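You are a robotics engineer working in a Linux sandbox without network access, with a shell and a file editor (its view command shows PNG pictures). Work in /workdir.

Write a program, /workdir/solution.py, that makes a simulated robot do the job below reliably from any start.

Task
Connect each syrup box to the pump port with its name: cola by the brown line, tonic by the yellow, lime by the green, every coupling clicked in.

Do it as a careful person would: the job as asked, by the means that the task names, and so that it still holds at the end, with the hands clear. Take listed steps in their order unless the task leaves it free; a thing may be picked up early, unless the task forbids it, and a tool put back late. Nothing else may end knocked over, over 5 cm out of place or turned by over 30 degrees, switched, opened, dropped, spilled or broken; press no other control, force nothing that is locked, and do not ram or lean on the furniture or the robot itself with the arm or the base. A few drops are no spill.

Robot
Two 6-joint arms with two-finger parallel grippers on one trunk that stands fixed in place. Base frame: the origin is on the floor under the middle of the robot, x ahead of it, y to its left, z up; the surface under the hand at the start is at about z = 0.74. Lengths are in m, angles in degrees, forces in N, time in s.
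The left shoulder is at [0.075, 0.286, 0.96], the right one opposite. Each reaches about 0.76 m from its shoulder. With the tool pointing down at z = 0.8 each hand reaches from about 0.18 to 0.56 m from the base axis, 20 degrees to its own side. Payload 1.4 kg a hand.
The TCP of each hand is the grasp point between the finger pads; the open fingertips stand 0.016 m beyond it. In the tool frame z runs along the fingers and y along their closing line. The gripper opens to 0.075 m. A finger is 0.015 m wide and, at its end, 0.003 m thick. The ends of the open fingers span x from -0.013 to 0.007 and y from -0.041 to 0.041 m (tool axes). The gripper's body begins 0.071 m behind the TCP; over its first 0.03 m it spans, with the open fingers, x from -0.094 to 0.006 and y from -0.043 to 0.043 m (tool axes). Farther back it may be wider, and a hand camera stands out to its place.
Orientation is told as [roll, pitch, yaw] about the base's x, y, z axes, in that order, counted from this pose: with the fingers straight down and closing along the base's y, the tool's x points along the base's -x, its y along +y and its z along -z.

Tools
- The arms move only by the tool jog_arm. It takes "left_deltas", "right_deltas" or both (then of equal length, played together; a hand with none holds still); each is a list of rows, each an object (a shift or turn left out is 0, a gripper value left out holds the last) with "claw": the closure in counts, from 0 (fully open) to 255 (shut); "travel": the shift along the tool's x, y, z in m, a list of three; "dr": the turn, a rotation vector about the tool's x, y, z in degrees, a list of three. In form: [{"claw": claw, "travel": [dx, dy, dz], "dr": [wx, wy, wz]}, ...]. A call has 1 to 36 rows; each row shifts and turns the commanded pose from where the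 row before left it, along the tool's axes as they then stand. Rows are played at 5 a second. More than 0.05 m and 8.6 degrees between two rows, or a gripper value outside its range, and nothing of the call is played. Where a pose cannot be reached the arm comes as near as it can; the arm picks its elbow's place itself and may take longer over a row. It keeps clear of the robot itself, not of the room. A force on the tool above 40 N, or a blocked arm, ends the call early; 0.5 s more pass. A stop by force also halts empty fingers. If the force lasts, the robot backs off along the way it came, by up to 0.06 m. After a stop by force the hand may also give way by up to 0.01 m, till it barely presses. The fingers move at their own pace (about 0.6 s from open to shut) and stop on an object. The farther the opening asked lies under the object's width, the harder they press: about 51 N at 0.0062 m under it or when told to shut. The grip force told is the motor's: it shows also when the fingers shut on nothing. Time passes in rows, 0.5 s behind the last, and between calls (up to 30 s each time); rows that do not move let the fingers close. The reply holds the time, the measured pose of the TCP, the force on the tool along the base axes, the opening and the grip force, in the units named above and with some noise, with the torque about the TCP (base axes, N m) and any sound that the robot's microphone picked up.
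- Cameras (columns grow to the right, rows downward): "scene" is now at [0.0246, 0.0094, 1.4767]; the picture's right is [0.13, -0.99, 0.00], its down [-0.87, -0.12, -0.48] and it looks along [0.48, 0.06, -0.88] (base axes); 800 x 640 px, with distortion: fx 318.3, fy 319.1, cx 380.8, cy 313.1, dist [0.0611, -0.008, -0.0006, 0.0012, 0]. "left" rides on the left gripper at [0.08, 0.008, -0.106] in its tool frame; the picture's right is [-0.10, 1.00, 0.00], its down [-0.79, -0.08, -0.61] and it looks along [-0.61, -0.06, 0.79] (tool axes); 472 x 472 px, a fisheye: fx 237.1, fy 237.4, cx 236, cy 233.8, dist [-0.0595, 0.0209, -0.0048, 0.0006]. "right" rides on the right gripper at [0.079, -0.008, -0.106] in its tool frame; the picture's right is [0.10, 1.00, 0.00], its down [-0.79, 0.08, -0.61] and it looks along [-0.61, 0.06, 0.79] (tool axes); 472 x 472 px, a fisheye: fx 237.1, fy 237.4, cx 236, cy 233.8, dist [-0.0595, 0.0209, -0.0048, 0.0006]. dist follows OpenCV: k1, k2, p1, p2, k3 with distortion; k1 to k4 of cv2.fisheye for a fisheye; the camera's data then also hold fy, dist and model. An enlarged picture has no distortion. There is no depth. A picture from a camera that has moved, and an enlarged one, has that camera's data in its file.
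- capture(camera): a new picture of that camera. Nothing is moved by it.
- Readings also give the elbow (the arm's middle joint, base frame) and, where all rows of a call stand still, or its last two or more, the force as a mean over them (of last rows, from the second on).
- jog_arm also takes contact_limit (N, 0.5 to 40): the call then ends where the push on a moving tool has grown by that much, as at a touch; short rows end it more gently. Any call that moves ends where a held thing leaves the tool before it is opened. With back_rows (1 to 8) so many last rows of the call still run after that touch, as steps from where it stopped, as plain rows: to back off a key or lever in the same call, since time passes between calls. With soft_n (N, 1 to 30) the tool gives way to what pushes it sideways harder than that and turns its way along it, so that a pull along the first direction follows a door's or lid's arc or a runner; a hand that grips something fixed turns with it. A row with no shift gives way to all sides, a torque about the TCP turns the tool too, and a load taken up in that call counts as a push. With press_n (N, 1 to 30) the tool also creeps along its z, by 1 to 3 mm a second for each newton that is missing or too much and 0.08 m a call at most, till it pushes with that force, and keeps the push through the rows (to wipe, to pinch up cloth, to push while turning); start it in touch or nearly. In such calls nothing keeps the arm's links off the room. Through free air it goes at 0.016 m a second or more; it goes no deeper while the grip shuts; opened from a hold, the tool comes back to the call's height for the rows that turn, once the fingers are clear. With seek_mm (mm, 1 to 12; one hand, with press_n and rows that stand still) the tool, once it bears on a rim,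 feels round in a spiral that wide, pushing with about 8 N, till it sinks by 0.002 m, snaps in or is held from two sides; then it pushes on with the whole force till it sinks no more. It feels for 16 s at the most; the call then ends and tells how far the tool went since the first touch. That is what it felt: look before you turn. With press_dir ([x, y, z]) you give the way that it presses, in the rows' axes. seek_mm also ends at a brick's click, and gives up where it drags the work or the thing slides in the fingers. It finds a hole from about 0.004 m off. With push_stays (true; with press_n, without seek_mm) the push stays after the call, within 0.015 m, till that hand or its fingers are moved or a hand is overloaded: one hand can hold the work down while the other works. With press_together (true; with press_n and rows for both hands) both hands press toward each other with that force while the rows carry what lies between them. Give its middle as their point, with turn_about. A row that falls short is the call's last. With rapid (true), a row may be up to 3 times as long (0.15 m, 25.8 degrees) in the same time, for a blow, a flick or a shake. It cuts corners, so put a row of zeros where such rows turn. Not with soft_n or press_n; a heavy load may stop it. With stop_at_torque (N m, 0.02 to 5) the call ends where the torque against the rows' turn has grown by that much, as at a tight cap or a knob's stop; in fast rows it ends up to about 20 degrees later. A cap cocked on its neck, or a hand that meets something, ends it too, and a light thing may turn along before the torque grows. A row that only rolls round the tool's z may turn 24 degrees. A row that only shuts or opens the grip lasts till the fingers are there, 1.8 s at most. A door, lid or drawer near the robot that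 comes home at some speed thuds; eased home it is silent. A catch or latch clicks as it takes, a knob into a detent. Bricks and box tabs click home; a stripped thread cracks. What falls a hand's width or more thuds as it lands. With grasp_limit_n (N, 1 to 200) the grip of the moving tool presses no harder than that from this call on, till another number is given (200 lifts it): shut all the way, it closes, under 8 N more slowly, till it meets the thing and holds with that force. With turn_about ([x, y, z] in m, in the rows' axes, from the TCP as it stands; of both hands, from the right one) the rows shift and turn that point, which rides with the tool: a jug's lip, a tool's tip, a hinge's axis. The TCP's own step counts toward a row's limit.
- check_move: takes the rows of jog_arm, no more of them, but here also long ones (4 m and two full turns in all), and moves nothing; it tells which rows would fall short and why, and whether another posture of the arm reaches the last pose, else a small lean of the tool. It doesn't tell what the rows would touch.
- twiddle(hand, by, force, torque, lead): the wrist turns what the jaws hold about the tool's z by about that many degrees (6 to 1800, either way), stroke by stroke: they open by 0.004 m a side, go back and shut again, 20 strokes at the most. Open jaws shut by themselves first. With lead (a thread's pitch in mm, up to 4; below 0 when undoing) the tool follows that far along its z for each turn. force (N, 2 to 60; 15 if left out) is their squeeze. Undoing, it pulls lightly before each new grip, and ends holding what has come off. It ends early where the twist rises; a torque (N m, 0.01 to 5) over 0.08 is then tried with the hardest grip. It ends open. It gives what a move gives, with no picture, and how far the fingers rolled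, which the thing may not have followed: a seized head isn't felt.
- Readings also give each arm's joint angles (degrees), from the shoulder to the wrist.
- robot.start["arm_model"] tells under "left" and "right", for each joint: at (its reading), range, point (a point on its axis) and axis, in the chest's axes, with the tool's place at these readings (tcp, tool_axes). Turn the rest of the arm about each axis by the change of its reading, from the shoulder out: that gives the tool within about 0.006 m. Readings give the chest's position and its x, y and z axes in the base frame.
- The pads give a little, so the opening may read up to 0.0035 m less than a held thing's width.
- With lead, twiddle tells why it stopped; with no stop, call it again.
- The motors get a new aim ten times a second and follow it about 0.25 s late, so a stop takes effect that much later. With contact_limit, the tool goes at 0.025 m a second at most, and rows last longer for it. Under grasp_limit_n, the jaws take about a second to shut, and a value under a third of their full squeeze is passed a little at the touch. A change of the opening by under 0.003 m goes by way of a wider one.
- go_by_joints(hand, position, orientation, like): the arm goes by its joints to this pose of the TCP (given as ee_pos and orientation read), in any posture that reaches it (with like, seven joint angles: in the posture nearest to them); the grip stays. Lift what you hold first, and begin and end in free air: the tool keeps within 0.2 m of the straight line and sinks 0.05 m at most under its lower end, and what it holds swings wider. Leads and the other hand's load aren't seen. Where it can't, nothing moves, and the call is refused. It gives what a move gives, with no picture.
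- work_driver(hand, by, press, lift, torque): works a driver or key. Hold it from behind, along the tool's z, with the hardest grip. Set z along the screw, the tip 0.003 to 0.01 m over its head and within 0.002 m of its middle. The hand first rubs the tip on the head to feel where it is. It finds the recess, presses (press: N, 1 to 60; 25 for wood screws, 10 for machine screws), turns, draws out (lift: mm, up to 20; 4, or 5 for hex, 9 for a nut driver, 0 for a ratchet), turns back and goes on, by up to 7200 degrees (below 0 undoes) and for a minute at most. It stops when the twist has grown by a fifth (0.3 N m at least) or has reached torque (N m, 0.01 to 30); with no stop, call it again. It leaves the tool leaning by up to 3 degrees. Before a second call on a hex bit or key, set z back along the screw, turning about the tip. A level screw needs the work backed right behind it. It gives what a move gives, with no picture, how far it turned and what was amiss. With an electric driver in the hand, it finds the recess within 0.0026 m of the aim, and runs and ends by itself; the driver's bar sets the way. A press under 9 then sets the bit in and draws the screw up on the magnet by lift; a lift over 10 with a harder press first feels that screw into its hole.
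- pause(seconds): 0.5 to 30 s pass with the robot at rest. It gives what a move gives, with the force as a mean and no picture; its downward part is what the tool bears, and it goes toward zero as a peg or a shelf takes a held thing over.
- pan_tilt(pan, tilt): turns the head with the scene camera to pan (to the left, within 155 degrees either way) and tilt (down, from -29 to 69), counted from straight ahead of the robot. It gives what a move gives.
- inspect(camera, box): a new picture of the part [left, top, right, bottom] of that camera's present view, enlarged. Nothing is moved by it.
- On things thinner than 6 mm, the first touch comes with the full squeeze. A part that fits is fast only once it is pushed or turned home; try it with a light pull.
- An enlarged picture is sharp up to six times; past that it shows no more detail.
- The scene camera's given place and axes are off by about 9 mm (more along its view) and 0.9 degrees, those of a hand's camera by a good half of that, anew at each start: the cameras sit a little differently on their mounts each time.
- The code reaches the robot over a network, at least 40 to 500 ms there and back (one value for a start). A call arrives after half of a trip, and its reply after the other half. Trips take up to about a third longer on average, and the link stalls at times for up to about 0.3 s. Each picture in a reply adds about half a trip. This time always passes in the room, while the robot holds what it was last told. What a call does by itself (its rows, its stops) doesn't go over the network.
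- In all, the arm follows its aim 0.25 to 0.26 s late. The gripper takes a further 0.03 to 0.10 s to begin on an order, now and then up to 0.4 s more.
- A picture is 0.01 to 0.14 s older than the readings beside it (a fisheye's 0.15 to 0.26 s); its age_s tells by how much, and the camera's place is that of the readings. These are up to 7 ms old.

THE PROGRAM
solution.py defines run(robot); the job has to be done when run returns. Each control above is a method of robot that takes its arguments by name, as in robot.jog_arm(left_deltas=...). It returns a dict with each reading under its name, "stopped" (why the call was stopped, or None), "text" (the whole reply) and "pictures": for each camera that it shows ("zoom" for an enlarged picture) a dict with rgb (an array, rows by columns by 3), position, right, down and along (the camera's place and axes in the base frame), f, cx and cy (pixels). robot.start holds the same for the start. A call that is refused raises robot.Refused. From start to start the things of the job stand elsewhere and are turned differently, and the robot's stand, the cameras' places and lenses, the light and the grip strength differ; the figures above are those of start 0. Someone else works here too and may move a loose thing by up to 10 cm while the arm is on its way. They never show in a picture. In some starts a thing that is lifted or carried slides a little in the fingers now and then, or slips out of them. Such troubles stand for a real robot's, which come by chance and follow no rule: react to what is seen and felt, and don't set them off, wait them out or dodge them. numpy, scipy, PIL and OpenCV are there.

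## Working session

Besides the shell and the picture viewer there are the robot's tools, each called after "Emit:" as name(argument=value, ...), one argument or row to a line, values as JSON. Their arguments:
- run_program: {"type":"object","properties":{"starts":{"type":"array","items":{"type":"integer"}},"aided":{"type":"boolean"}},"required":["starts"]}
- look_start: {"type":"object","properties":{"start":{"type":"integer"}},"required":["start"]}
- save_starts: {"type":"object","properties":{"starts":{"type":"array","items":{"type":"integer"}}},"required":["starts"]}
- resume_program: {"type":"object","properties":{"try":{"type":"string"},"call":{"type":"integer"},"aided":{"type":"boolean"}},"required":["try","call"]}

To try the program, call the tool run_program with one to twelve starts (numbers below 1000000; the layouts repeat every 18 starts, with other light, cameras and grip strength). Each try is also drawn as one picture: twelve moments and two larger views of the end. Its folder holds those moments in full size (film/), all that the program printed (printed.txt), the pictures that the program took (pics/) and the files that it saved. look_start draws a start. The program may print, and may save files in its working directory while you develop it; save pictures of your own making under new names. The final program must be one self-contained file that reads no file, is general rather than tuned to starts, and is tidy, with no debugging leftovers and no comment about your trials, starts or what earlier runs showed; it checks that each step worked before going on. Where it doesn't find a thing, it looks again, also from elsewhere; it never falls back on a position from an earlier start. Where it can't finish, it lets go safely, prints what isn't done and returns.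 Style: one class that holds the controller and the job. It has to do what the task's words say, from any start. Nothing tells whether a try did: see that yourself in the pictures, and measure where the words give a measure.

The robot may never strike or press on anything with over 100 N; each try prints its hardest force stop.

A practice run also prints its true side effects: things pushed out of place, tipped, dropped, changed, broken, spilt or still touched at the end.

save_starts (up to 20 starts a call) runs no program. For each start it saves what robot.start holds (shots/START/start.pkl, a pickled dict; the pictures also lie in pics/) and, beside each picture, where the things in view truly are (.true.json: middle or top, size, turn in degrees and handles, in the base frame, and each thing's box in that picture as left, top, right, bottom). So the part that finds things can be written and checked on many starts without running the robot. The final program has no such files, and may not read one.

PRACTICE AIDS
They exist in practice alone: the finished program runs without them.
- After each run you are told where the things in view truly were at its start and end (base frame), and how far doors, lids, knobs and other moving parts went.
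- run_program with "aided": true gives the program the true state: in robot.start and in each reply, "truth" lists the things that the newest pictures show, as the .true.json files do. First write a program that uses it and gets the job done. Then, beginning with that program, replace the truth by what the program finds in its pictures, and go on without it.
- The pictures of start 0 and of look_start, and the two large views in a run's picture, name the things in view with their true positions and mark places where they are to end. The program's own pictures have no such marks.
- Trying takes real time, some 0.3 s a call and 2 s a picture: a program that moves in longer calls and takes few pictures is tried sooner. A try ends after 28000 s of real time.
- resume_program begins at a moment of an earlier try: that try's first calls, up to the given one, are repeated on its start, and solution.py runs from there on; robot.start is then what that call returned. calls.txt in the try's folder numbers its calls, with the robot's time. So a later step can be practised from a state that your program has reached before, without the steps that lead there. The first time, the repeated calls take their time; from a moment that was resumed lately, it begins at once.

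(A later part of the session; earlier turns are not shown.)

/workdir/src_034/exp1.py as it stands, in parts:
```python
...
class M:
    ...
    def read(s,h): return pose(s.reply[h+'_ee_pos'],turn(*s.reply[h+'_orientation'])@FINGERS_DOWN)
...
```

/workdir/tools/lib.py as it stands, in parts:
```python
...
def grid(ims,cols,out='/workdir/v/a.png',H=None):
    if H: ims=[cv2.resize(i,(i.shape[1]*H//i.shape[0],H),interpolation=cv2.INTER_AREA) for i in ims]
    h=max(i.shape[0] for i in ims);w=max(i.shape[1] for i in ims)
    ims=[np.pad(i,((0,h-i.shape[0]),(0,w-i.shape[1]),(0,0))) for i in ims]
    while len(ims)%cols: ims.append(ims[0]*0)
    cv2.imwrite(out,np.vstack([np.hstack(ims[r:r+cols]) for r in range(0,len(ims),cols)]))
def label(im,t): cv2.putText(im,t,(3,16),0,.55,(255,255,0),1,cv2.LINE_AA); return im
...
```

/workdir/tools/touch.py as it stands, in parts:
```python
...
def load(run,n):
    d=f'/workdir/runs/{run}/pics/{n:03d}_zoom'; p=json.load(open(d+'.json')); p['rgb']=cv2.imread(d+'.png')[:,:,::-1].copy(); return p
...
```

View /workdir/v/a.png

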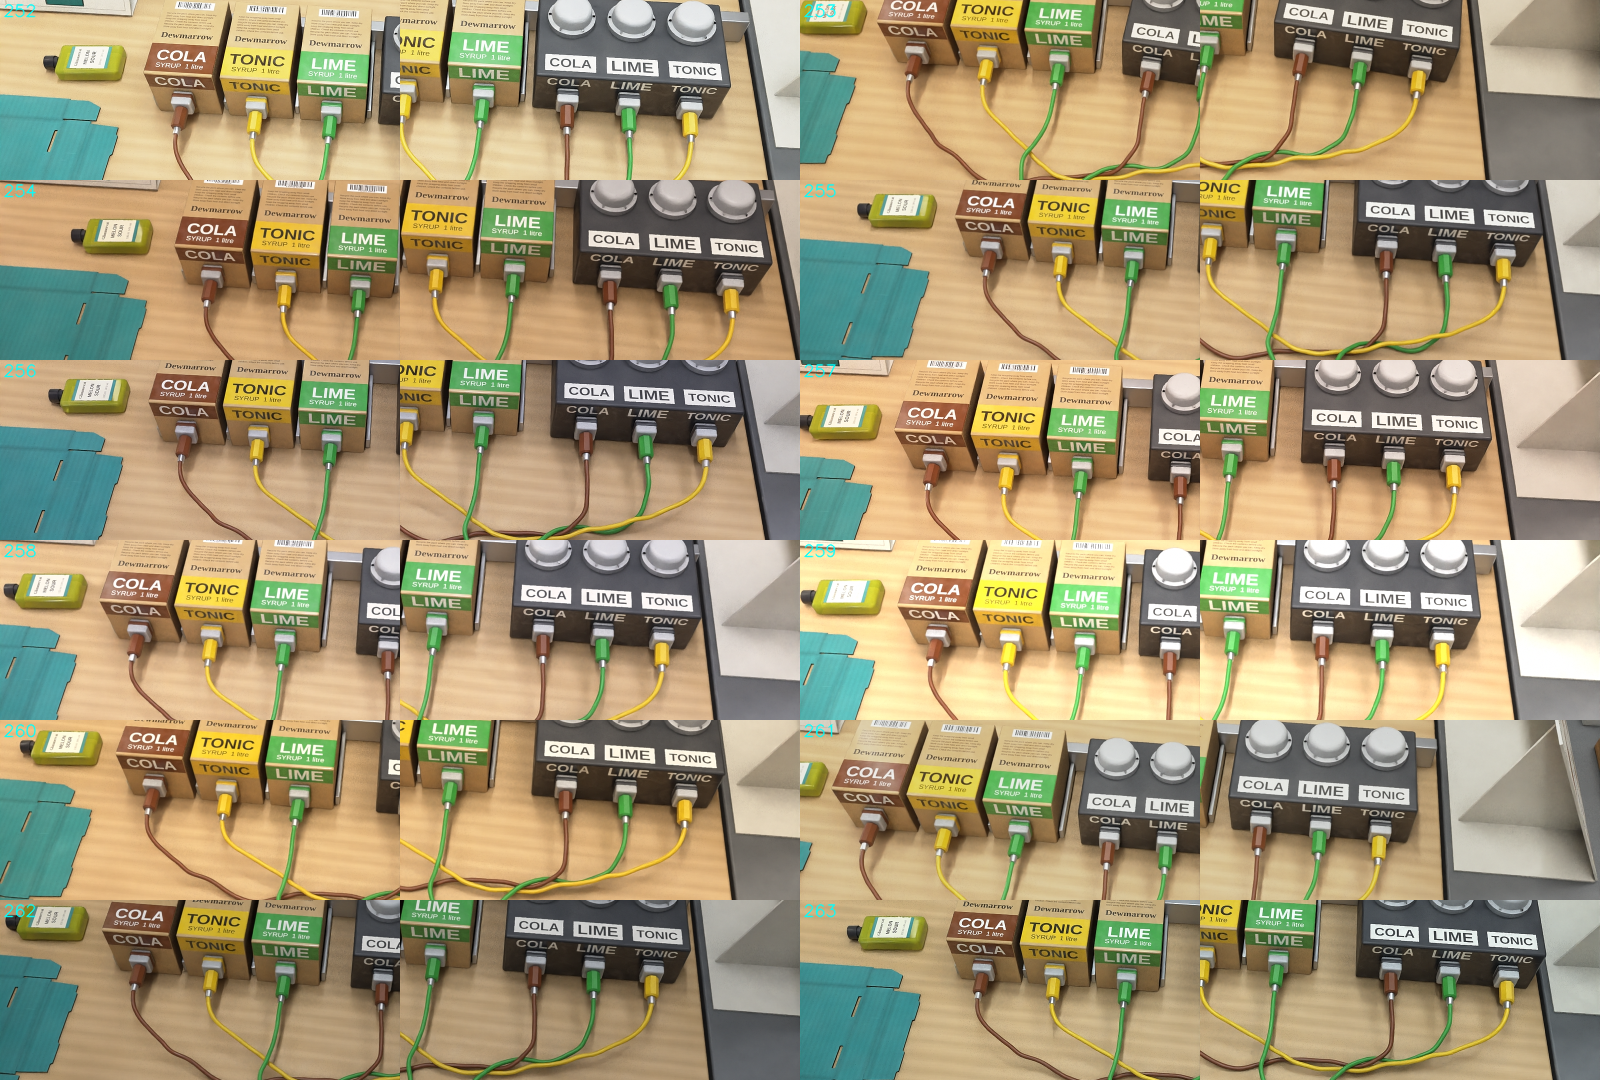

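Emit:
run_program(
  starts=[264,265,266,267,268,269],
)

```text
start 264: the program ran to its end; ended at 335 s after 219 calls; force stops 0; side effects: none; picture: runs/036_start264/film.png
truly, at the start (base frame, m): green line middle [0.43, 0.049, 0.744]; green coupling middle [0.436, 0.315, 0.749], turned 176.0 degrees; green coupling middle [0.424, -0.217, 0.749], turned 176.0 degrees; brown line middle [0.385, 0.05, 0.744]; brown coupling middle [0.385, 0.316, 0.749], turned 178.0 degrees; brown coupling middle [0.385, -0.216, 0.749], turned 177.0 degrees; yellow line middle [0.323, 0.079, 0.744]; yellow coupling middle [0.332, 0.345, 0.749], turned 175.0 degrees; yellow coupling middle [0.314, -0.187, 0.749], turned 175.0 degrees; lime syrup box middle [0.571, 0.1, 0.786], turned -90.0 degrees; syrup pump unit middle [0.554, -0.119, 0.794], turned -96.0 degrees; tonic syrup box middle [0.571, 0.205, 0.786], turned -90.0 degrees; cola syrup box middle [0.571, 0.31, 0.786], turned -90.0 degrees; teal takeaway box inner wall middle [0.405, 0.429, 0.741], turned to 0.0 degrees (shut 90.0, open 0.0); teal takeaway box wall top middle [0.405, 0.451, 0.741], turned to 0.0 degrees (shut 90.0, open 0.0); teal takeaway box left front ear middle [0.307, 0.473, 0.741], turned to 0.0 degrees (shut 90.0, open 0.0)
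truly, at the end (base frame, m): green line middle [0.359, 0.025, 0.763]; green coupling middle [0.477, 0.1, 0.782], turned -92.0 degrees; green coupling middle [0.473, -0.123, 0.782], turned -138.0 degrees; brown line middle [0.372, 0.124, 0.76]; brown coupling middle [0.477, 0.31, 0.782], turned -91.0 degrees; brown coupling middle [0.475, -0.043, 0.782], turned -123.0 degrees; yellow line middle [0.381, 0.002, 0.762]; yellow coupling middle [0.477, 0.204, 0.782], turned -59.0 degrees; yellow coupling middle [0.469, -0.202, 0.782], turned -122.0 degrees; small green bottle middle [0.265, -0.565, 0.802], turned -14.0 degrees; teal takeaway box left front ear middle [0.307, 0.473, 0.741], turned to 0.0 degrees (shut 90.0, open 0.0); small purple bottle middle [0.35, -0.565, 0.802], turned 5.0 degrees; teal takeaway box left side middle [0.307, 0.578, 0.741], turned to 0.0 degrees (shut 90.0, open 0.0); teal takeaway box wall top middle [0.405, 0.451, 0.741], turned to 0.0 degrees (shut 90.0, open 0.0); teal takeaway box front wall middle [0.405, 0.474, 0.741], turned to -0.0 degrees (shut 90.0, open 0.0); teal takeaway box inner wall middle [0.405, 0.429, 0.741], turned to 0.0 degrees (shut 90.0, open 0.0)
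truly, parts that move: teal takeaway box inner wall turns from 90 (shut) to 0 (open) degrees: 0 at the start, 0 to 0 on the way, 0 at the end; teal takeaway box wall top turns from 90 (shut) to 0 (open) degrees: 0 at the start, 0 to 0 on the way, 0 at the end; teal takeaway box left front ear turns from 90 (shut) to 0 (open) degrees: 0 at the start, 0 to 0 on the way, 0 at the end; teal takeaway box left side turns from 90 (shut) to 0 (open) degrees: 0 at the start, 0 to 0 on the way, 0 at the end; teal takeaway box front wall turns from 90 (shut) to 0 (open) degrees: -0 at the start, -0 to -0 on the way, -0 at the end; teal takeaway box left back ear turns from 90 (shut) to 0 (open) degrees: 0 at the start, 0 to 0 on the way, 0 at the end; teal takeaway box right front ear turns from 90 (shut) to 0 (open) degrees: 0 at the start, 0 to 0 on the way, 0 at the end
All three lines are connected and every coupling has clicked in.

start 265: the program ran to its end; ended at 361 s after 260 calls; force stops 1, the hardest at 40 N; side effects: none; picture: runs/036_start265/film.png
truly, at the start (base frame, m): green line middle [0.478, 0.012, 0.744]; green coupling middle [0.488, 0.278, 0.749], turned 175.0 degrees; green coupling middle [0.469, -0.254, 0.749], turned 175.0 degrees; brown line middle [0.427, 0.014, 0.744]; brown coupling middle [0.432, 0.28, 0.749], turned 176.0 degrees; brown coupling middle [0.423, -0.252, 0.749], turned 176.0 degrees; yellow line middle [0.359, 0.005, 0.744]; yellow coupling middle [0.373, 0.27, 0.749], turned 174.0 degrees; yellow coupling middle [0.345, -0.261, 0.749], turned 174.0 degrees; syrup pump unit middle [0.6, -0.161, 0.794], turned -95.0 degrees; lime syrup box middle [0.621, 0.05, 0.786], turned -90.0 degrees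; tonic syrup box middle [0.621, 0.155, 0.786], turned -90.0 degrees; small green bottle middle [0.315, -0.615, 0.802], turned -14.0 degrees
truly, at the end (base frame, m): green line middle [0.414, -0.035, 0.762]; green coupling middle [0.527, 0.05, 0.782], turned -101.0 degrees; green coupling middle [0.527, -0.172, 0.782], turned -148.0 degrees; brown line middle [0.422, 0.074, 0.759]; brown coupling middle [0.527, 0.26, 0.782], turned -40.0 degrees; brown coupling middle [0.526, -0.092, 0.782], turned -130.0 degrees; yellow line middle [0.431, -0.048, 0.763]; yellow coupling middle [0.527, 0.154, 0.782], turned -44.0 degrees; yellow coupling middle [0.525, -0.25, 0.782], turned -165.0 degrees; teal takeaway box left front ear middle [0.357, 0.423, 0.741], turned to 0.0 degrees (shut 90.0, open 0.0); teal takeaway box left side middle [0.357, 0.528, 0.741], turned to 0.0 degrees (shut 90.0, open 0.0); small green bottle middle [0.315, -0.615, 0.802], turned -14.0 degrees; small purple bottle middle [0.4, -0.615, 0.802], turned 5.0 degrees; teal takeaway box left back ear middle [0.357, 0.631, 0.741], turned to 0.0 degrees (shut 90.0, open 0.0); teal takeaway box front wall middle [0.455, 0.424, 0.741], turned to -0.0 degrees (shut 90.0, open 0.0); teal takeaway box wall top middle [0.455, 0.401, 0.741], turned to 0.0 degrees (shut 90.0, open 0.0)
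truly, parts that move: teal takeaway box left front ear turns from 90 (shut) to 0 (open) degrees: 0 at the start, 0 to 0 on the way, 0 at the end; teal takeaway box left side turns from 90 (shut) to 0 (open) degrees: 0 at the start, 0 to 0 on the way, 0 at the end; teal takeaway box left back ear turns from 90 (shut) to 0 (open) degrees: 0 at the start, 0 to 0 on the way, 0 at the end; teal takeaway box front wall turns from 90 (shut) to 0 (open) degrees: -0 at the start, -0 to -0 on the way, -0 at the end; teal takeaway box wall top turns from 90 (shut) to 0 (open) degrees: 0 at the start, 0 to 0 on the way, 0 at the end; teal takeaway box inner wall turns from 90 (shut) to 0 (open) degrees: 0 at the start, 0 to 0 on the way, 0 at the end; teal takeaway box right front ear turns from 90 (shut) to 0 (open) degrees: 0 at the start, 0 to 0 on the way, 0 at the end
LIME box: stopped in row 2 (left hand): the force on the tool passed its limit at 40 N (the readings are from after the stop); the commanded pose is now the measured one
All three lines are connected and every coupling has clicked in.

start 266: the program ran to its end; ended at 298 s after 236 calls; force stops 0; side effects: none; picture: runs/036_start266/film.png
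truly, at the start (base frame, m): green line middle [0.482, -0.01, 0.744]; green coupling middle [0.482, 0.256, 0.749], turned 178.0 degrees; green coupling middle [0.482, -0.276, 0.749], turned 177.0 degrees; brown line middle [0.435, 0.006, 0.744]; brown coupling middle [0.444, 0.272, 0.749], turned 175.0 degrees; brown coupling middle [0.426, -0.259, 0.749], turned 175.0 degrees; yellow line middle [0.349, -0.006, 0.744]; yellow coupling middle [0.377, 0.258, 0.749], turned 171.0 degrees; yellow coupling middle [0.321, -0.271, 0.749], turned 171.0 degrees; syrup pump unit middle [0.593, -0.162, 0.794], turned -89.0 degrees; lime syrup box middle [0.621, 0.05, 0.786], turned -90.0 degrees; tonic syrup box middle [0.621, 0.155, 0.786], turned -90.0 degrees; small green bottle middle [0.315, -0.615, 0.802], turned -14.0 degrees; small purple bottle middle [0.4, -0.615, 0.802], turned 5.0 degrees; teal takeaway box inner wall middle [0.455, 0.379, 0.741], turned to 0.0 degrees (shut 90.0, open 0.0)
truly, at the end (base frame, m): green line middle [0.407, -0.025, 0.761]; green coupling middle [0.527, 0.05, 0.782], turned -113.0 degrees; green coupling middle [0.527, -0.163, 0.782], turned -150.0 degrees; brown line middle [0.423, 0.068, 0.759]; brown coupling middle [0.527, 0.259, 0.782], turned -85.0 degrees; brown coupling middle [0.526, -0.084, 0.782], turned 103.0 degrees; yellow line middle [0.428, -0.044, 0.763]; yellow coupling middle [0.527, 0.154, 0.782], turned -67.0 degrees; yellow coupling middle [0.526, -0.242, 0.782], turned -132.0 degrees; teal takeaway box left front ear middle [0.357, 0.423, 0.741], turned to 0.0 degrees (shut 90.0, open 0.0); teal takeaway box left side middle [0.357, 0.528, 0.741], turned to 0.0 degrees (shut 90.0, open 0.0); small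 green bottle middle [0.315, -0.615, 0.802], turned -14.0 degrees; small purple bottle middle [0.4, -0.615, 0.802], turned 5.0 degrees; teal takeaway box front wall middle [0.455, 0.424, 0.741], turned to -0.0 degrees (shut 90.0, open 0.0); teal takeaway box wall top middle [0.455, 0.401, 0.741], turned to 0.0 degrees (shut 90.0, open 0.0); teal takeaway box inner wall middle [0.455, 0.379, 0.741], turned to 0.0 degrees (shut 90.0, open 0.0)
truly, parts that move: teal takeaway box inner wall turns from 90 (shut) to 0 (open) degrees: 0 at the start, 0 to 0 on the way, 0 at the end; teal takeaway box left front ear turns from 90 (shut) to 0 (open) degrees: 0 at the start, 0 to 0 on the way, 0 at the end; teal takeaway box left side turns from 90 (shut) to 0 (open) degrees: 0 at the start, 0 to 0 on the way, 0 at the end; teal takeaway box front wall turns from 90 (shut) to 0 (open) degrees: -0 at the start, -0 to -0 on the way, -0 at the end; teal takeaway box wall top turns from 90 (shut) to 0 (open) degrees: 0 at the start, 0 to 0 on the way, 0 at the end; teal takeaway box left back ear turns from 90 (shut) to 0 (open) degrees: 0 at the start, 0 to 0 on the way, 0 at the end; teal takeaway box right front ear turns from 90 (shut) to 0 (open) degrees: 0 at the start, 0 to 0 on the way, 0 at the end
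All three lines are connected and every coupling has clicked in.

start 267: the program ran to its end; ended at 299 s after 216 calls; force stops 0; side effects: none; picture: runs/036_start267/film.png
truly, at the start (base frame, m): green line middle [0.429, 0.083, 0.744]; green coupling middle [0.422, 0.349, 0.749], turned 179.0 degrees; green coupling middle [0.436, -0.183, 0.749], turned 178.0 degrees; brown line middle [0.382, 0.119, 0.744]; brown coupling middle [0.374, 0.384, 0.749], turned 179.0 degrees; brown coupling middle [0.391, -0.147, 0.749], turned 179.0 degrees; yellow line middle [0.312, 0.122, 0.744]; yellow coupling middle [0.278, 0.385, 0.749], turned -176.0 degrees; yellow coupling middle [0.347, -0.143, 0.749], turned -175.0 degrees; syrup pump unit middle [0.556, -0.051, 0.794], turned -90.0 degrees; lime syrup box middle [0.571, 0.15, 0.786], turned -90.0 degrees; tonic syrup box middle [0.571, 0.255, 0.786], turned -90.0 degrees; cola syrup box middle [0.571, 0.36, 0.786], turned -90.0 degrees; small purple bottle middle [0.35, -0.515, 0.802], turned 5.0 degrees; small green bottle middle [0.265, -0.515, 0.802], turned -14.0 degrees; teal takeaway box inner wall middle [0.405, 0.479, 0.741], turned to 0.0 degrees (shut 90.0, open 0.0)
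truly, at the end (base frame, m): green line middle [0.358, 0.083, 0.762]; green coupling middle [0.477, 0.151, 0.782], turned -91.0 degrees; green coupling middle [0.477, -0.052, 0.782], turned -121.0 degrees; brown line middle [0.366, 0.183, 0.759]; brown coupling middle [0.477, 0.361, 0.782], turned 131.0 degrees; brown coupling middle [0.476, 0.028, 0.782], turned 142.0 degrees; yellow line middle [0.376, 0.06, 0.763]; yellow coupling middle [0.477, 0.254, 0.782], turned -57.0 degrees; yellow coupling middle [0.477, -0.131, 0.782], turned -126.0 degrees; small green bottle middle [0.265, -0.515, 0.802], turned -14.0 degrees; small purple bottle middle [0.35, -0.515, 0.802], turned 5.0 degrees; teal takeaway box left front ear middle [0.307, 0.523, 0.741], turned to 0.0 degrees (shut 90.0, open 0.0); teal takeaway box inner wall middle [0.405, 0.479, 0.741], turned to 0.0 degrees (shut 90.0, open 0.0); teal takeaway box wall top middle [0.405, 0.501, 0.741], turned to 0.0 degrees (shut 90.0, open 0.0); teal takeaway box front wall middle [0.405, 0.524, 0.741], turned to -0.0 degrees (shut 90.0, open 0.0); small blue bottle middle [0.265, -0.625, 0.802], turned -7.0 degrees
truly, parts that move: teal takeaway box inner wall turns from 90 (shut) to 0 (open) degrees: 0 at the start, 0 to 0 on the way, 0 at the end; teal takeaway box left front ear turns from 90 (shut) to 0 (open) degrees: 0 at the start, 0 to 0 on the way, 0 at the end; teal takeaway box wall top turns from 90 (shut) to 0 (open) degrees: 0 at the start, 0 to 0 on the way, 0 at the end; teal takeaway box front wall turns from 90 (shut) to 0 (open) degrees: -0 at the start, -0 to -0 on the way, -0 at the end; teal takeaway box left side turns from 90 (shut) to 0 (open) degrees: 0 at the start, 0 to 0 on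 the way, 0 at the end; teal takeaway box right front ear turns from 90 (shut) to 0 (open) degrees: 0 at the start, 0 to 0 on the way, 0 at the end
All three lines are connected and every coupling has clicked in.

start 268: the program ran to its end; ended at 436 s after 280 calls; force stops 0; side effects: none; picture: runs/036_start268/film.png
truly, at the start (base frame, m): green line middle [0.482, 0.14, 0.744]; green coupling middle [0.482, 0.406, 0.749], turned 178.0 degrees; green coupling middle [0.482, -0.126, 0.749], turned 177.0 degrees; brown line middle [0.444, 0.162, 0.744]; brown coupling middle [0.445, 0.428, 0.749], turned 177.0 degrees; brown coupling middle [0.444, -0.104, 0.749], turned 177.0 degrees; yellow line middle [0.363, 0.161, 0.744]; yellow coupling middle [0.345, 0.426, 0.749], turned -179.0 degrees; yellow coupling middle [0.381, -0.104, 0.749], turned -179.0 degrees; small green bottle middle [0.315, -0.465, 0.802], turned -14.0 degrees; small purple bottle middle [0.4, -0.465, 0.802], turned 5.0 degrees; small blue bottle middle [0.315, -0.575, 0.802], turned -7.0 degrees; small orange bottle middle [0.4, -0.575, 0.802], turned 9.0 degrees; lime syrup box middle [0.621, 0.2, 0.786], turned -90.0 degrees; bitters stand middle [0.615, -0.505, 0.76], turned 0.0 degrees; syrup pump unit middle [0.596, 0.004, 0.794], turned -94.0 degrees
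truly, at the end (base frame, m): green line middle [0.412, 0.138, 0.764]; green coupling middle [0.527, 0.201, 0.782], turned -111.0 degrees; green coupling middle [0.527, -0.002, 0.782], turned -131.0 degrees; brown line middle [0.415, 0.237, 0.759]; brown coupling middle [0.527, 0.41, 0.782], turned -30.0 degrees; brown coupling middle [0.526, 0.078, 0.782], turned 138.0 degrees; yellow line middle [0.428, 0.11, 0.761]; yellow coupling middle [0.527, 0.304, 0.782], turned -66.0 degrees; yellow coupling middle [0.526, -0.081, 0.782], turned -128.0 degrees; small green bottle middle [0.315, -0.465, 0.802], turned -14.0 degrees; small purple bottle middle [0.4, -0.465, 0.802], turned 5.0 degrees; small blue bottle middle [0.315, -0.575, 0.802], turned -7.0 degrees; teal takeaway box left front ear middle [0.357, 0.573, 0.741], turned to -0.0 degrees (shut 90.0, open 0.0); small orange bottle middle [0.4, -0.575, 0.802], turned 9.0 degrees; teal takeaway box inner wall middle [0.455, 0.529, 0.741], turned to 0.0 degrees (shut 90.0, open 0.0); teal takeaway box wall top middle [0.455, 0.552, 0.741], turned to 0.0 degrees (shut 90.0, open 0.0)
truly, parts that move: teal takeaway box left front ear turns from 90 (shut) to 0 (open) degrees: 0 at the start, 0 to 0 on the way, -0 at the end; teal takeaway box inner wall turns from 90 (shut) to 0 (open) degrees: 0 at the start, 0 to 0 on the way, 0 at the end; teal takeaway box wall top turns from 90 (shut) to 0 (open) degrees: 0 at the start, 0 to 0 on the way, 0 at the end; teal takeaway box front wall turns from 90 (shut) to 0 (open) degrees: -0 at the start, -0 to -0 on the way, -0 at the end; teal takeaway box right front ear turns from 90 (shut) to 0 (open) degrees: -0 at the start, -0 to -0 on the way, -0 at the end; teal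 takeaway box left side turns from 90 (shut) to 0 (open) degrees: -0 at the start, -0 to -0 on the way, -0 at the end
LIME pump: the coupling had slid back in the fingers
All three lines are connected and every coupling has clicked in.

start 269: the program ran to its end; ended at 325 s after 217 calls; force stops 0; side effects: none; picture: runs/036_start269/film.png
truly, at the start (base frame, m): green line middle [0.449, 0.088, 0.744]; green coupling middle [0.452, 0.354, 0.749], turned 177.0 degrees; green coupling middle [0.445, -0.178, 0.749], turned 176.0 degrees; brown line middle [0.342, 0.028, 0.744]; brown coupling middle [0.405, 0.286, 0.749], turned 168.0 degrees; brown coupling middle [0.282, -0.231, 0.749], turned 169.0 degrees; yellow line middle [0.301, 0.054, 0.746]; yellow coupling middle [0.312, 0.308, 0.749], turned 157.0 degrees; yellow coupling middle [0.399, -0.185, 0.749], turned -53.0 degrees; syrup pump unit middle [0.554, -0.121, 0.794], turned -89.0 degrees; lime syrup box middle [0.571, 0.1, 0.786], turned -90.0 degrees; tonic syrup box middle [0.571, 0.205, 0.786], turned -90.0 degrees; cola syrup box middle [0.571, 0.31, 0.786], turned -90.0 degrees; teal takeaway box inner wall middle [0.405, 0.429, 0.741], turned to 0.0 degrees (shut 90.0, open 0.0); teal takeaway box wall top middle [0.405, 0.451, 0.741], turned to 0.0 degrees (shut 90.0, open 0.0); teal takeaway box left front ear middle [0.307, 0.473, 0.741], turned to 0.0 degrees (shut 90.0, open 0.0)
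truly, at the end (base frame, m): green line middle [0.358, 0.022, 0.761]; green coupling middle [0.477, 0.1, 0.782], turned -87.0 degrees; green coupling middle [0.477, -0.121, 0.782], turned -152.0 degrees; brown line middle [0.37, 0.121, 0.759]; brown coupling middle [0.477, 0.31, 0.782], turned -49.0 degrees; brown coupling middle [0.476, -0.041, 0.782], turned 162.0 degrees; yellow line middle [0.39, -0.002, 0.762]; yellow coupling middle [0.477, 0.204, 0.782], turned -60.0 degrees; yellow coupling middle [0.477, -0.201, 0.782], turned 179.0 degrees; small green bottle middle [0.265, -0.565, 0.802], turned -14.0 degrees; teal takeaway box left front ear middle [0.307, 0.473, 0.741], turned to 0.0 degrees (shut 90.0, open 0.0); small purple bottle middle [0.35, -0.565, 0.802], turned 5.0 degrees; teal takeaway box left side middle [0.307, 0.578, 0.741], turned to 0.0 degrees (shut 90.0, open 0.0); teal takeaway box wall top middle [0.405, 0.451, 0.741], turned to 0.0 degrees (shut 90.0, open 0.0); teal takeaway box front wall middle [0.405, 0.474, 0.741], turned to -0.0 degrees (shut 90.0, open 0.0); teal takeaway box inner wall middle [0.405, 0.429, 0.741], turned to 0.0 degrees (shut 90.0, open 0.0)
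truly, parts that move: teal takeaway box inner wall turns from 90 (shut) to 0 (open) degrees: 0 at the start, 0 to 0 on the way, 0 at the end; teal takeaway box wall top turns from 90 (shut) to 0 (open) degrees: 0 at the start, 0 to 0 on the way, 0 at the end; teal takeaway box left front ear turns from 90 (shut) to 0 (open) degrees: 0 at the start, 0 to 0 on the way, 0 at the end; teal takeaway box left side turns from 90 (shut) to 0 (open) degrees: 0 at the start, 0 to 0 on the way, 0 at the end; teal takeaway box front wall turns from 90 (shut) to 0 (open) degrees: -0 at the start, -0 to -0 on the way, -0 at the end; teal takeaway box left back ear turns from 90 (shut) to 0 (open) degrees: 0 at the start, 0 to 0 on the way, 0 at the end; teal takeaway box right front ear turns from 90 (shut) to 0 (open) degrees: 0 at the start, 0 to 0 on the way, 0 at the end
All three lines are connected and every coupling has clicked in.
```

```bash
cd /workdir && python3 - <<'E'
exec(open('tools/lib.py').read())
d='runs/035_start261/pics/'
ims=[label(cv2.imread(d+f'{n:03d}_zoom.png'),str(n)) for n in (107,111,113,115,118,123)]
ims=[cv2.resize(i,(450,int(450*i.shape[0]/i.shape[1]))) for i in ims]
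grid(ims,3,'v/b.png')
E
```

```text
(no output)
```

View /workdir/v/b.png

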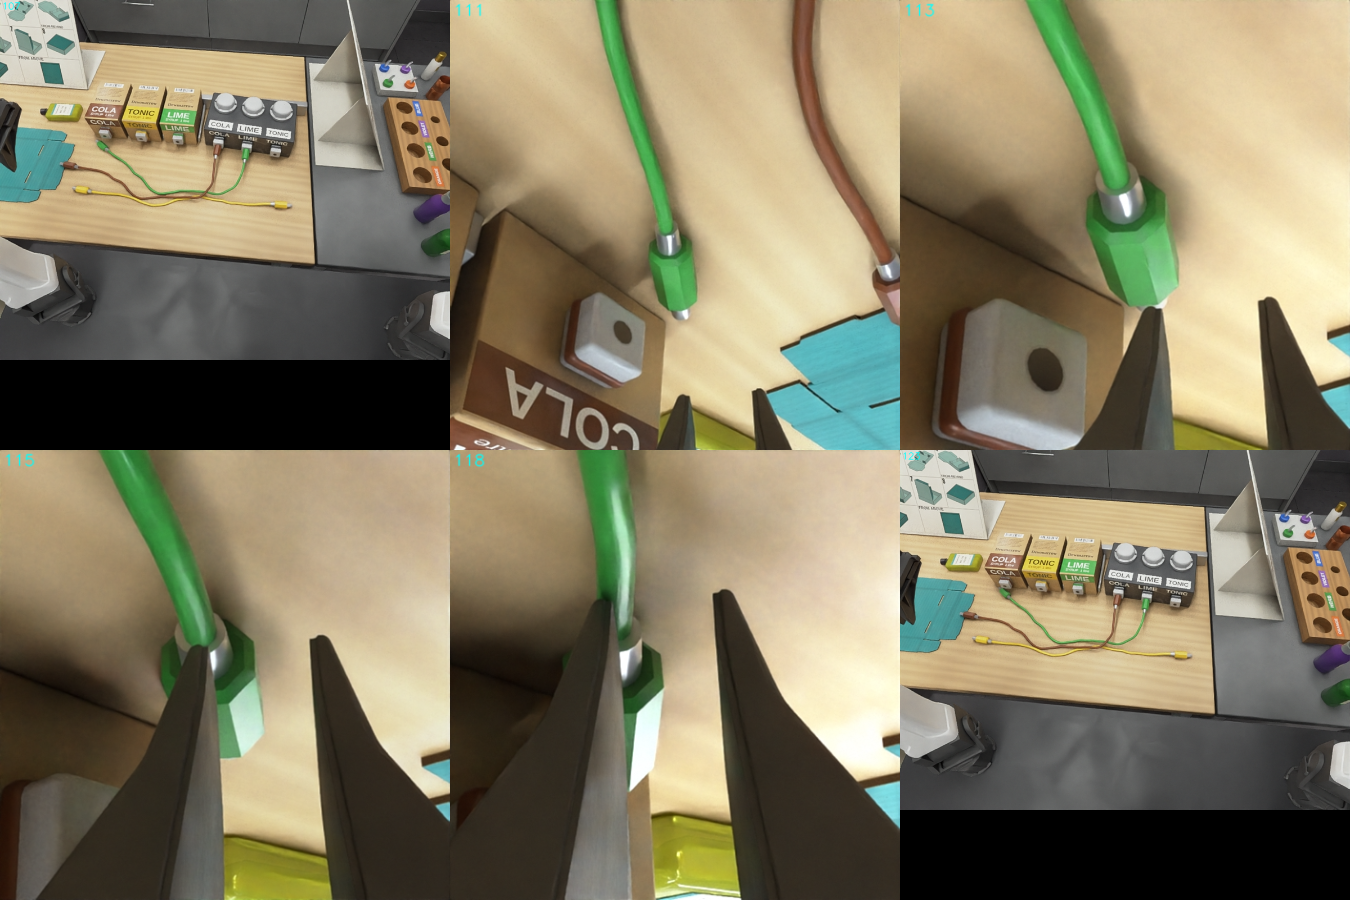

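```bash
cd /workdir && for s in 265 268; do ls runs/036_start$s/pics | grep zoom.png | sed 's/_zoom.png//' | head -62 | tr '\n' ' '; echo; grep -n go_by runs/036_start$s/calls.txt | cut -d: -f2 | awk '{printf "%s@%s ",$1,$2}'; echo; done; python3 - <<'E'
import glob,json
for s in (265,268):
    print(s,''.join((f' [{f[-13:-10]}]' if json.load(open(f))['position'][2]>1.3 else ' '+f[-13:-10]) for f in sorted(glob.glob(f'/workdir/runs/036_start{s}/pics/*_zoom.json'))[:66]))
E
```

```text
006 007 008 009 010 014 016 019 021 023 026 030 032 035 037 039 043 045 062 063 064 068 070 073 075 079 081 084 086 102 103 104 108 110 113 115 117 127 128 129 132 135 137 139 147 148 149 153 155 157 159 163 165 167 171 173 188 189 190 193 196 198 
50@66.7 83@114.5 104@145.4 122@170.0 158@221.0 192@268.6 225@314.6 258@360.0 
005 006 007 008 009 013 016 018 021 023 025 028 032 034 037 040 043 059 060 061 066 068 071 073 075 078 082 084 093 094 095 099 102 104 106 108 111 120 121 123 126 129 131 133 137 139 141 143 147 149 151 154 168 170 171 174 176 179 181 183 186 189 
48@70.4 75@118.2 98@159.0 140@226.5 175@278.8 207@328.8 242@382.3 278@434.6 
265  [006] [007] [008] [009] [010] 014 016 019 021 023 026 030 032 035 037 039 043 045 [062] [063] [064] 068 070 073 075 079 081 084 086 [102] [103] [104] 108 110 113 115 117 [127] [128] [129] 132 135 137 139 [147] [148] [149] 153 155 157 159 163 165 167 171 173 [188] [189] [190] 193 196 198 200 203 206 208
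268  [005] [006] [007] [008] [009] 013 016 018 021 023 025 028 032 034 037 040 043 [059] [060] [061] 066 068 071 073 075 078 082 084 [093] [094] [095] 099 102 104 106 108 111 [120] [121] [123] 126 129 131 133 137 139 141 143 147 149 151 154 [168] [170] [171] 174 176 179 181 183 186 189 191 193 [207] [208]
```

```bash
cd /workdir && python3 - <<'E'
exec(open('tools/lib.py').read())
def g(s,n):
    i=cv2.imread(f'runs/036_start{s}/pics/{n:03d}_zoom.png')
    if i.shape[1]==800: i=i[60:480,140:640]
    return label(cv2.resize(i,(330,int(330*i.shape[0]/i.shape[1])),interpolation=cv2.INTER_AREA),f'{s} {n}')
grid([g(265,n) for n in (104,115,117,129,135,137,139,149)]+[g(268,n) for n in (75,78,84,95)],4,'v/b.png')
E
sed -n 84,122p runs/036_start265/calls.txt | awk '{printf "%s %s %s | ", $1,$2,substr($4,1,4)}'
```

```text
84 114.6 insp | 85 115.4 insp | 86 116.3 insp | 87 117.0 chec | 88 119.4 jog_ | 89 119.6 insp | 90 123.4 jog_ | 91 123.5 insp | 92 126.7 jog_ | 93 126.8 insp | 94 128.7 jog_ | 95 128.8 insp | 96 130.4 jog_ | 97 130.6 insp | 98 133.0 jog_ | 99 137.5 jog_ | 100 138.9 jog_ | 101 140.1 jog_ | 102 141.6 jog_ | 103 144.0 jog_ | 104 145.4 go_b | 105 145.5 insp | 106 146.4 insp | 107 147.3 insp | 108 148.2 chec | 109 152.8 jog_ | 110 152.9 insp | 111 156.4 jog_ | 112 156.6 insp | 113 158.6 jog_ | 114 158.7 insp | 115 160.3 jog_ | 116 160.4 insp | 117 161.9 jog_ | 118 163.5 jog_ | 119 164.7 jog_ | 120 166.0 jog_ | 121 168.6 jog_ | 122 170.0 go_b | 
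```

View /workdir/v/b.png

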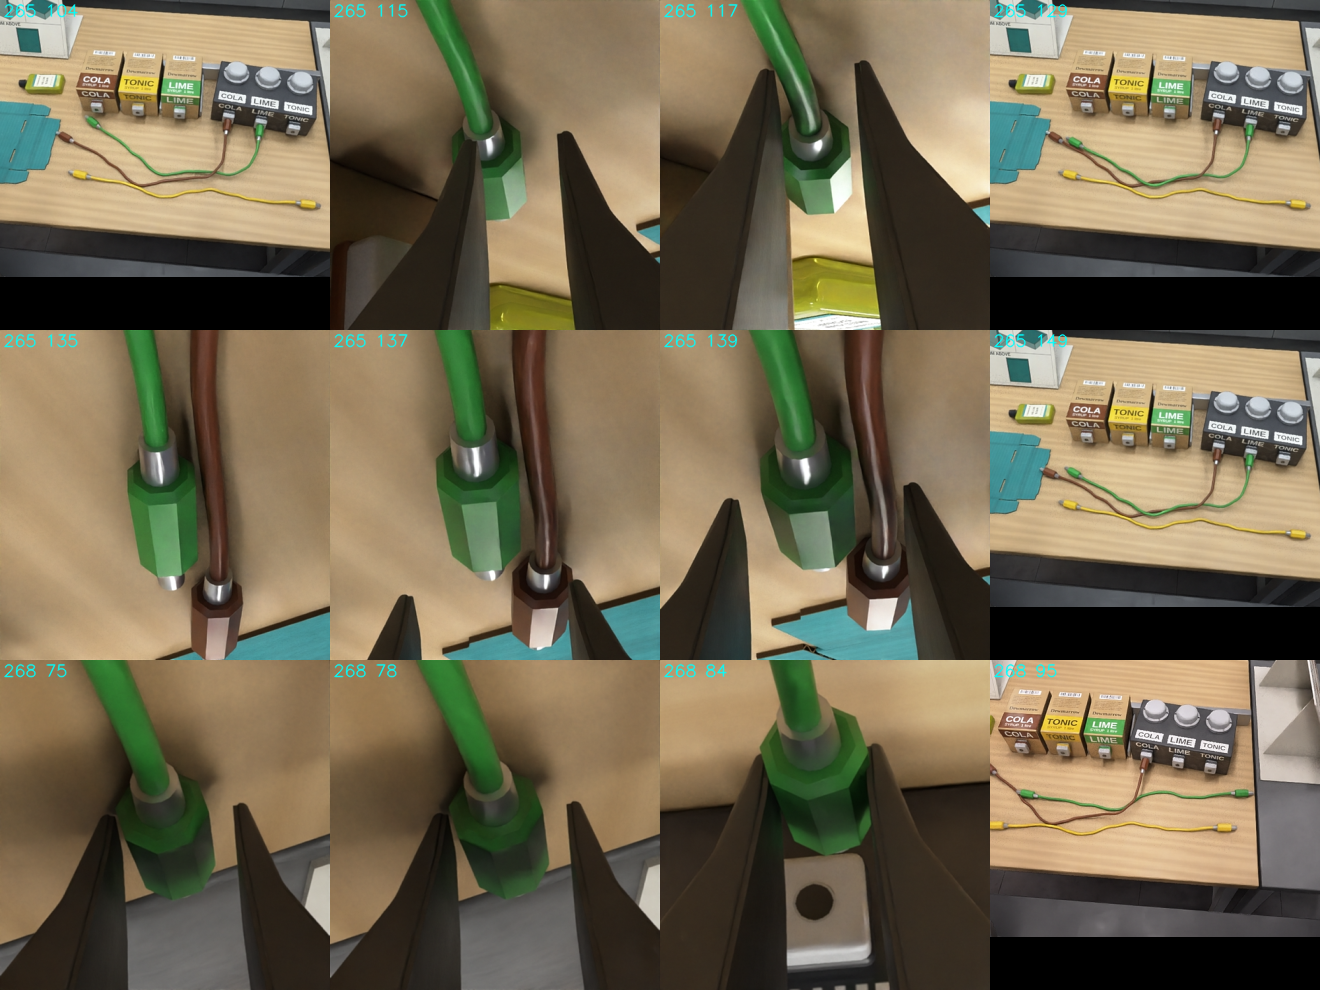

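```bash
cd /workdir && md5sum solution.py runs/03[56]_*/solution.py | cut -c1-32 | sort | uniq -c; grep -n -i "truth\|pickle\|open(\|imread\|imwrite\|debug\|trial\|inject" solution.py; grep -n "^import\|^from\|^class\|^def run" solution.py
```

```text
     19 e1e3f4794a3b1ff06fec46c7feb0a871
2:import contextlib
3:import itertools
4:from types import SimpleNamespace
6:import cv2
7:import numpy as np
8:from scipy import ndimage
9:from scipy.spatial.transform import Rotation
747:class Setback(Exception):
751:class LineFitter:
1331:def run(robot):
```

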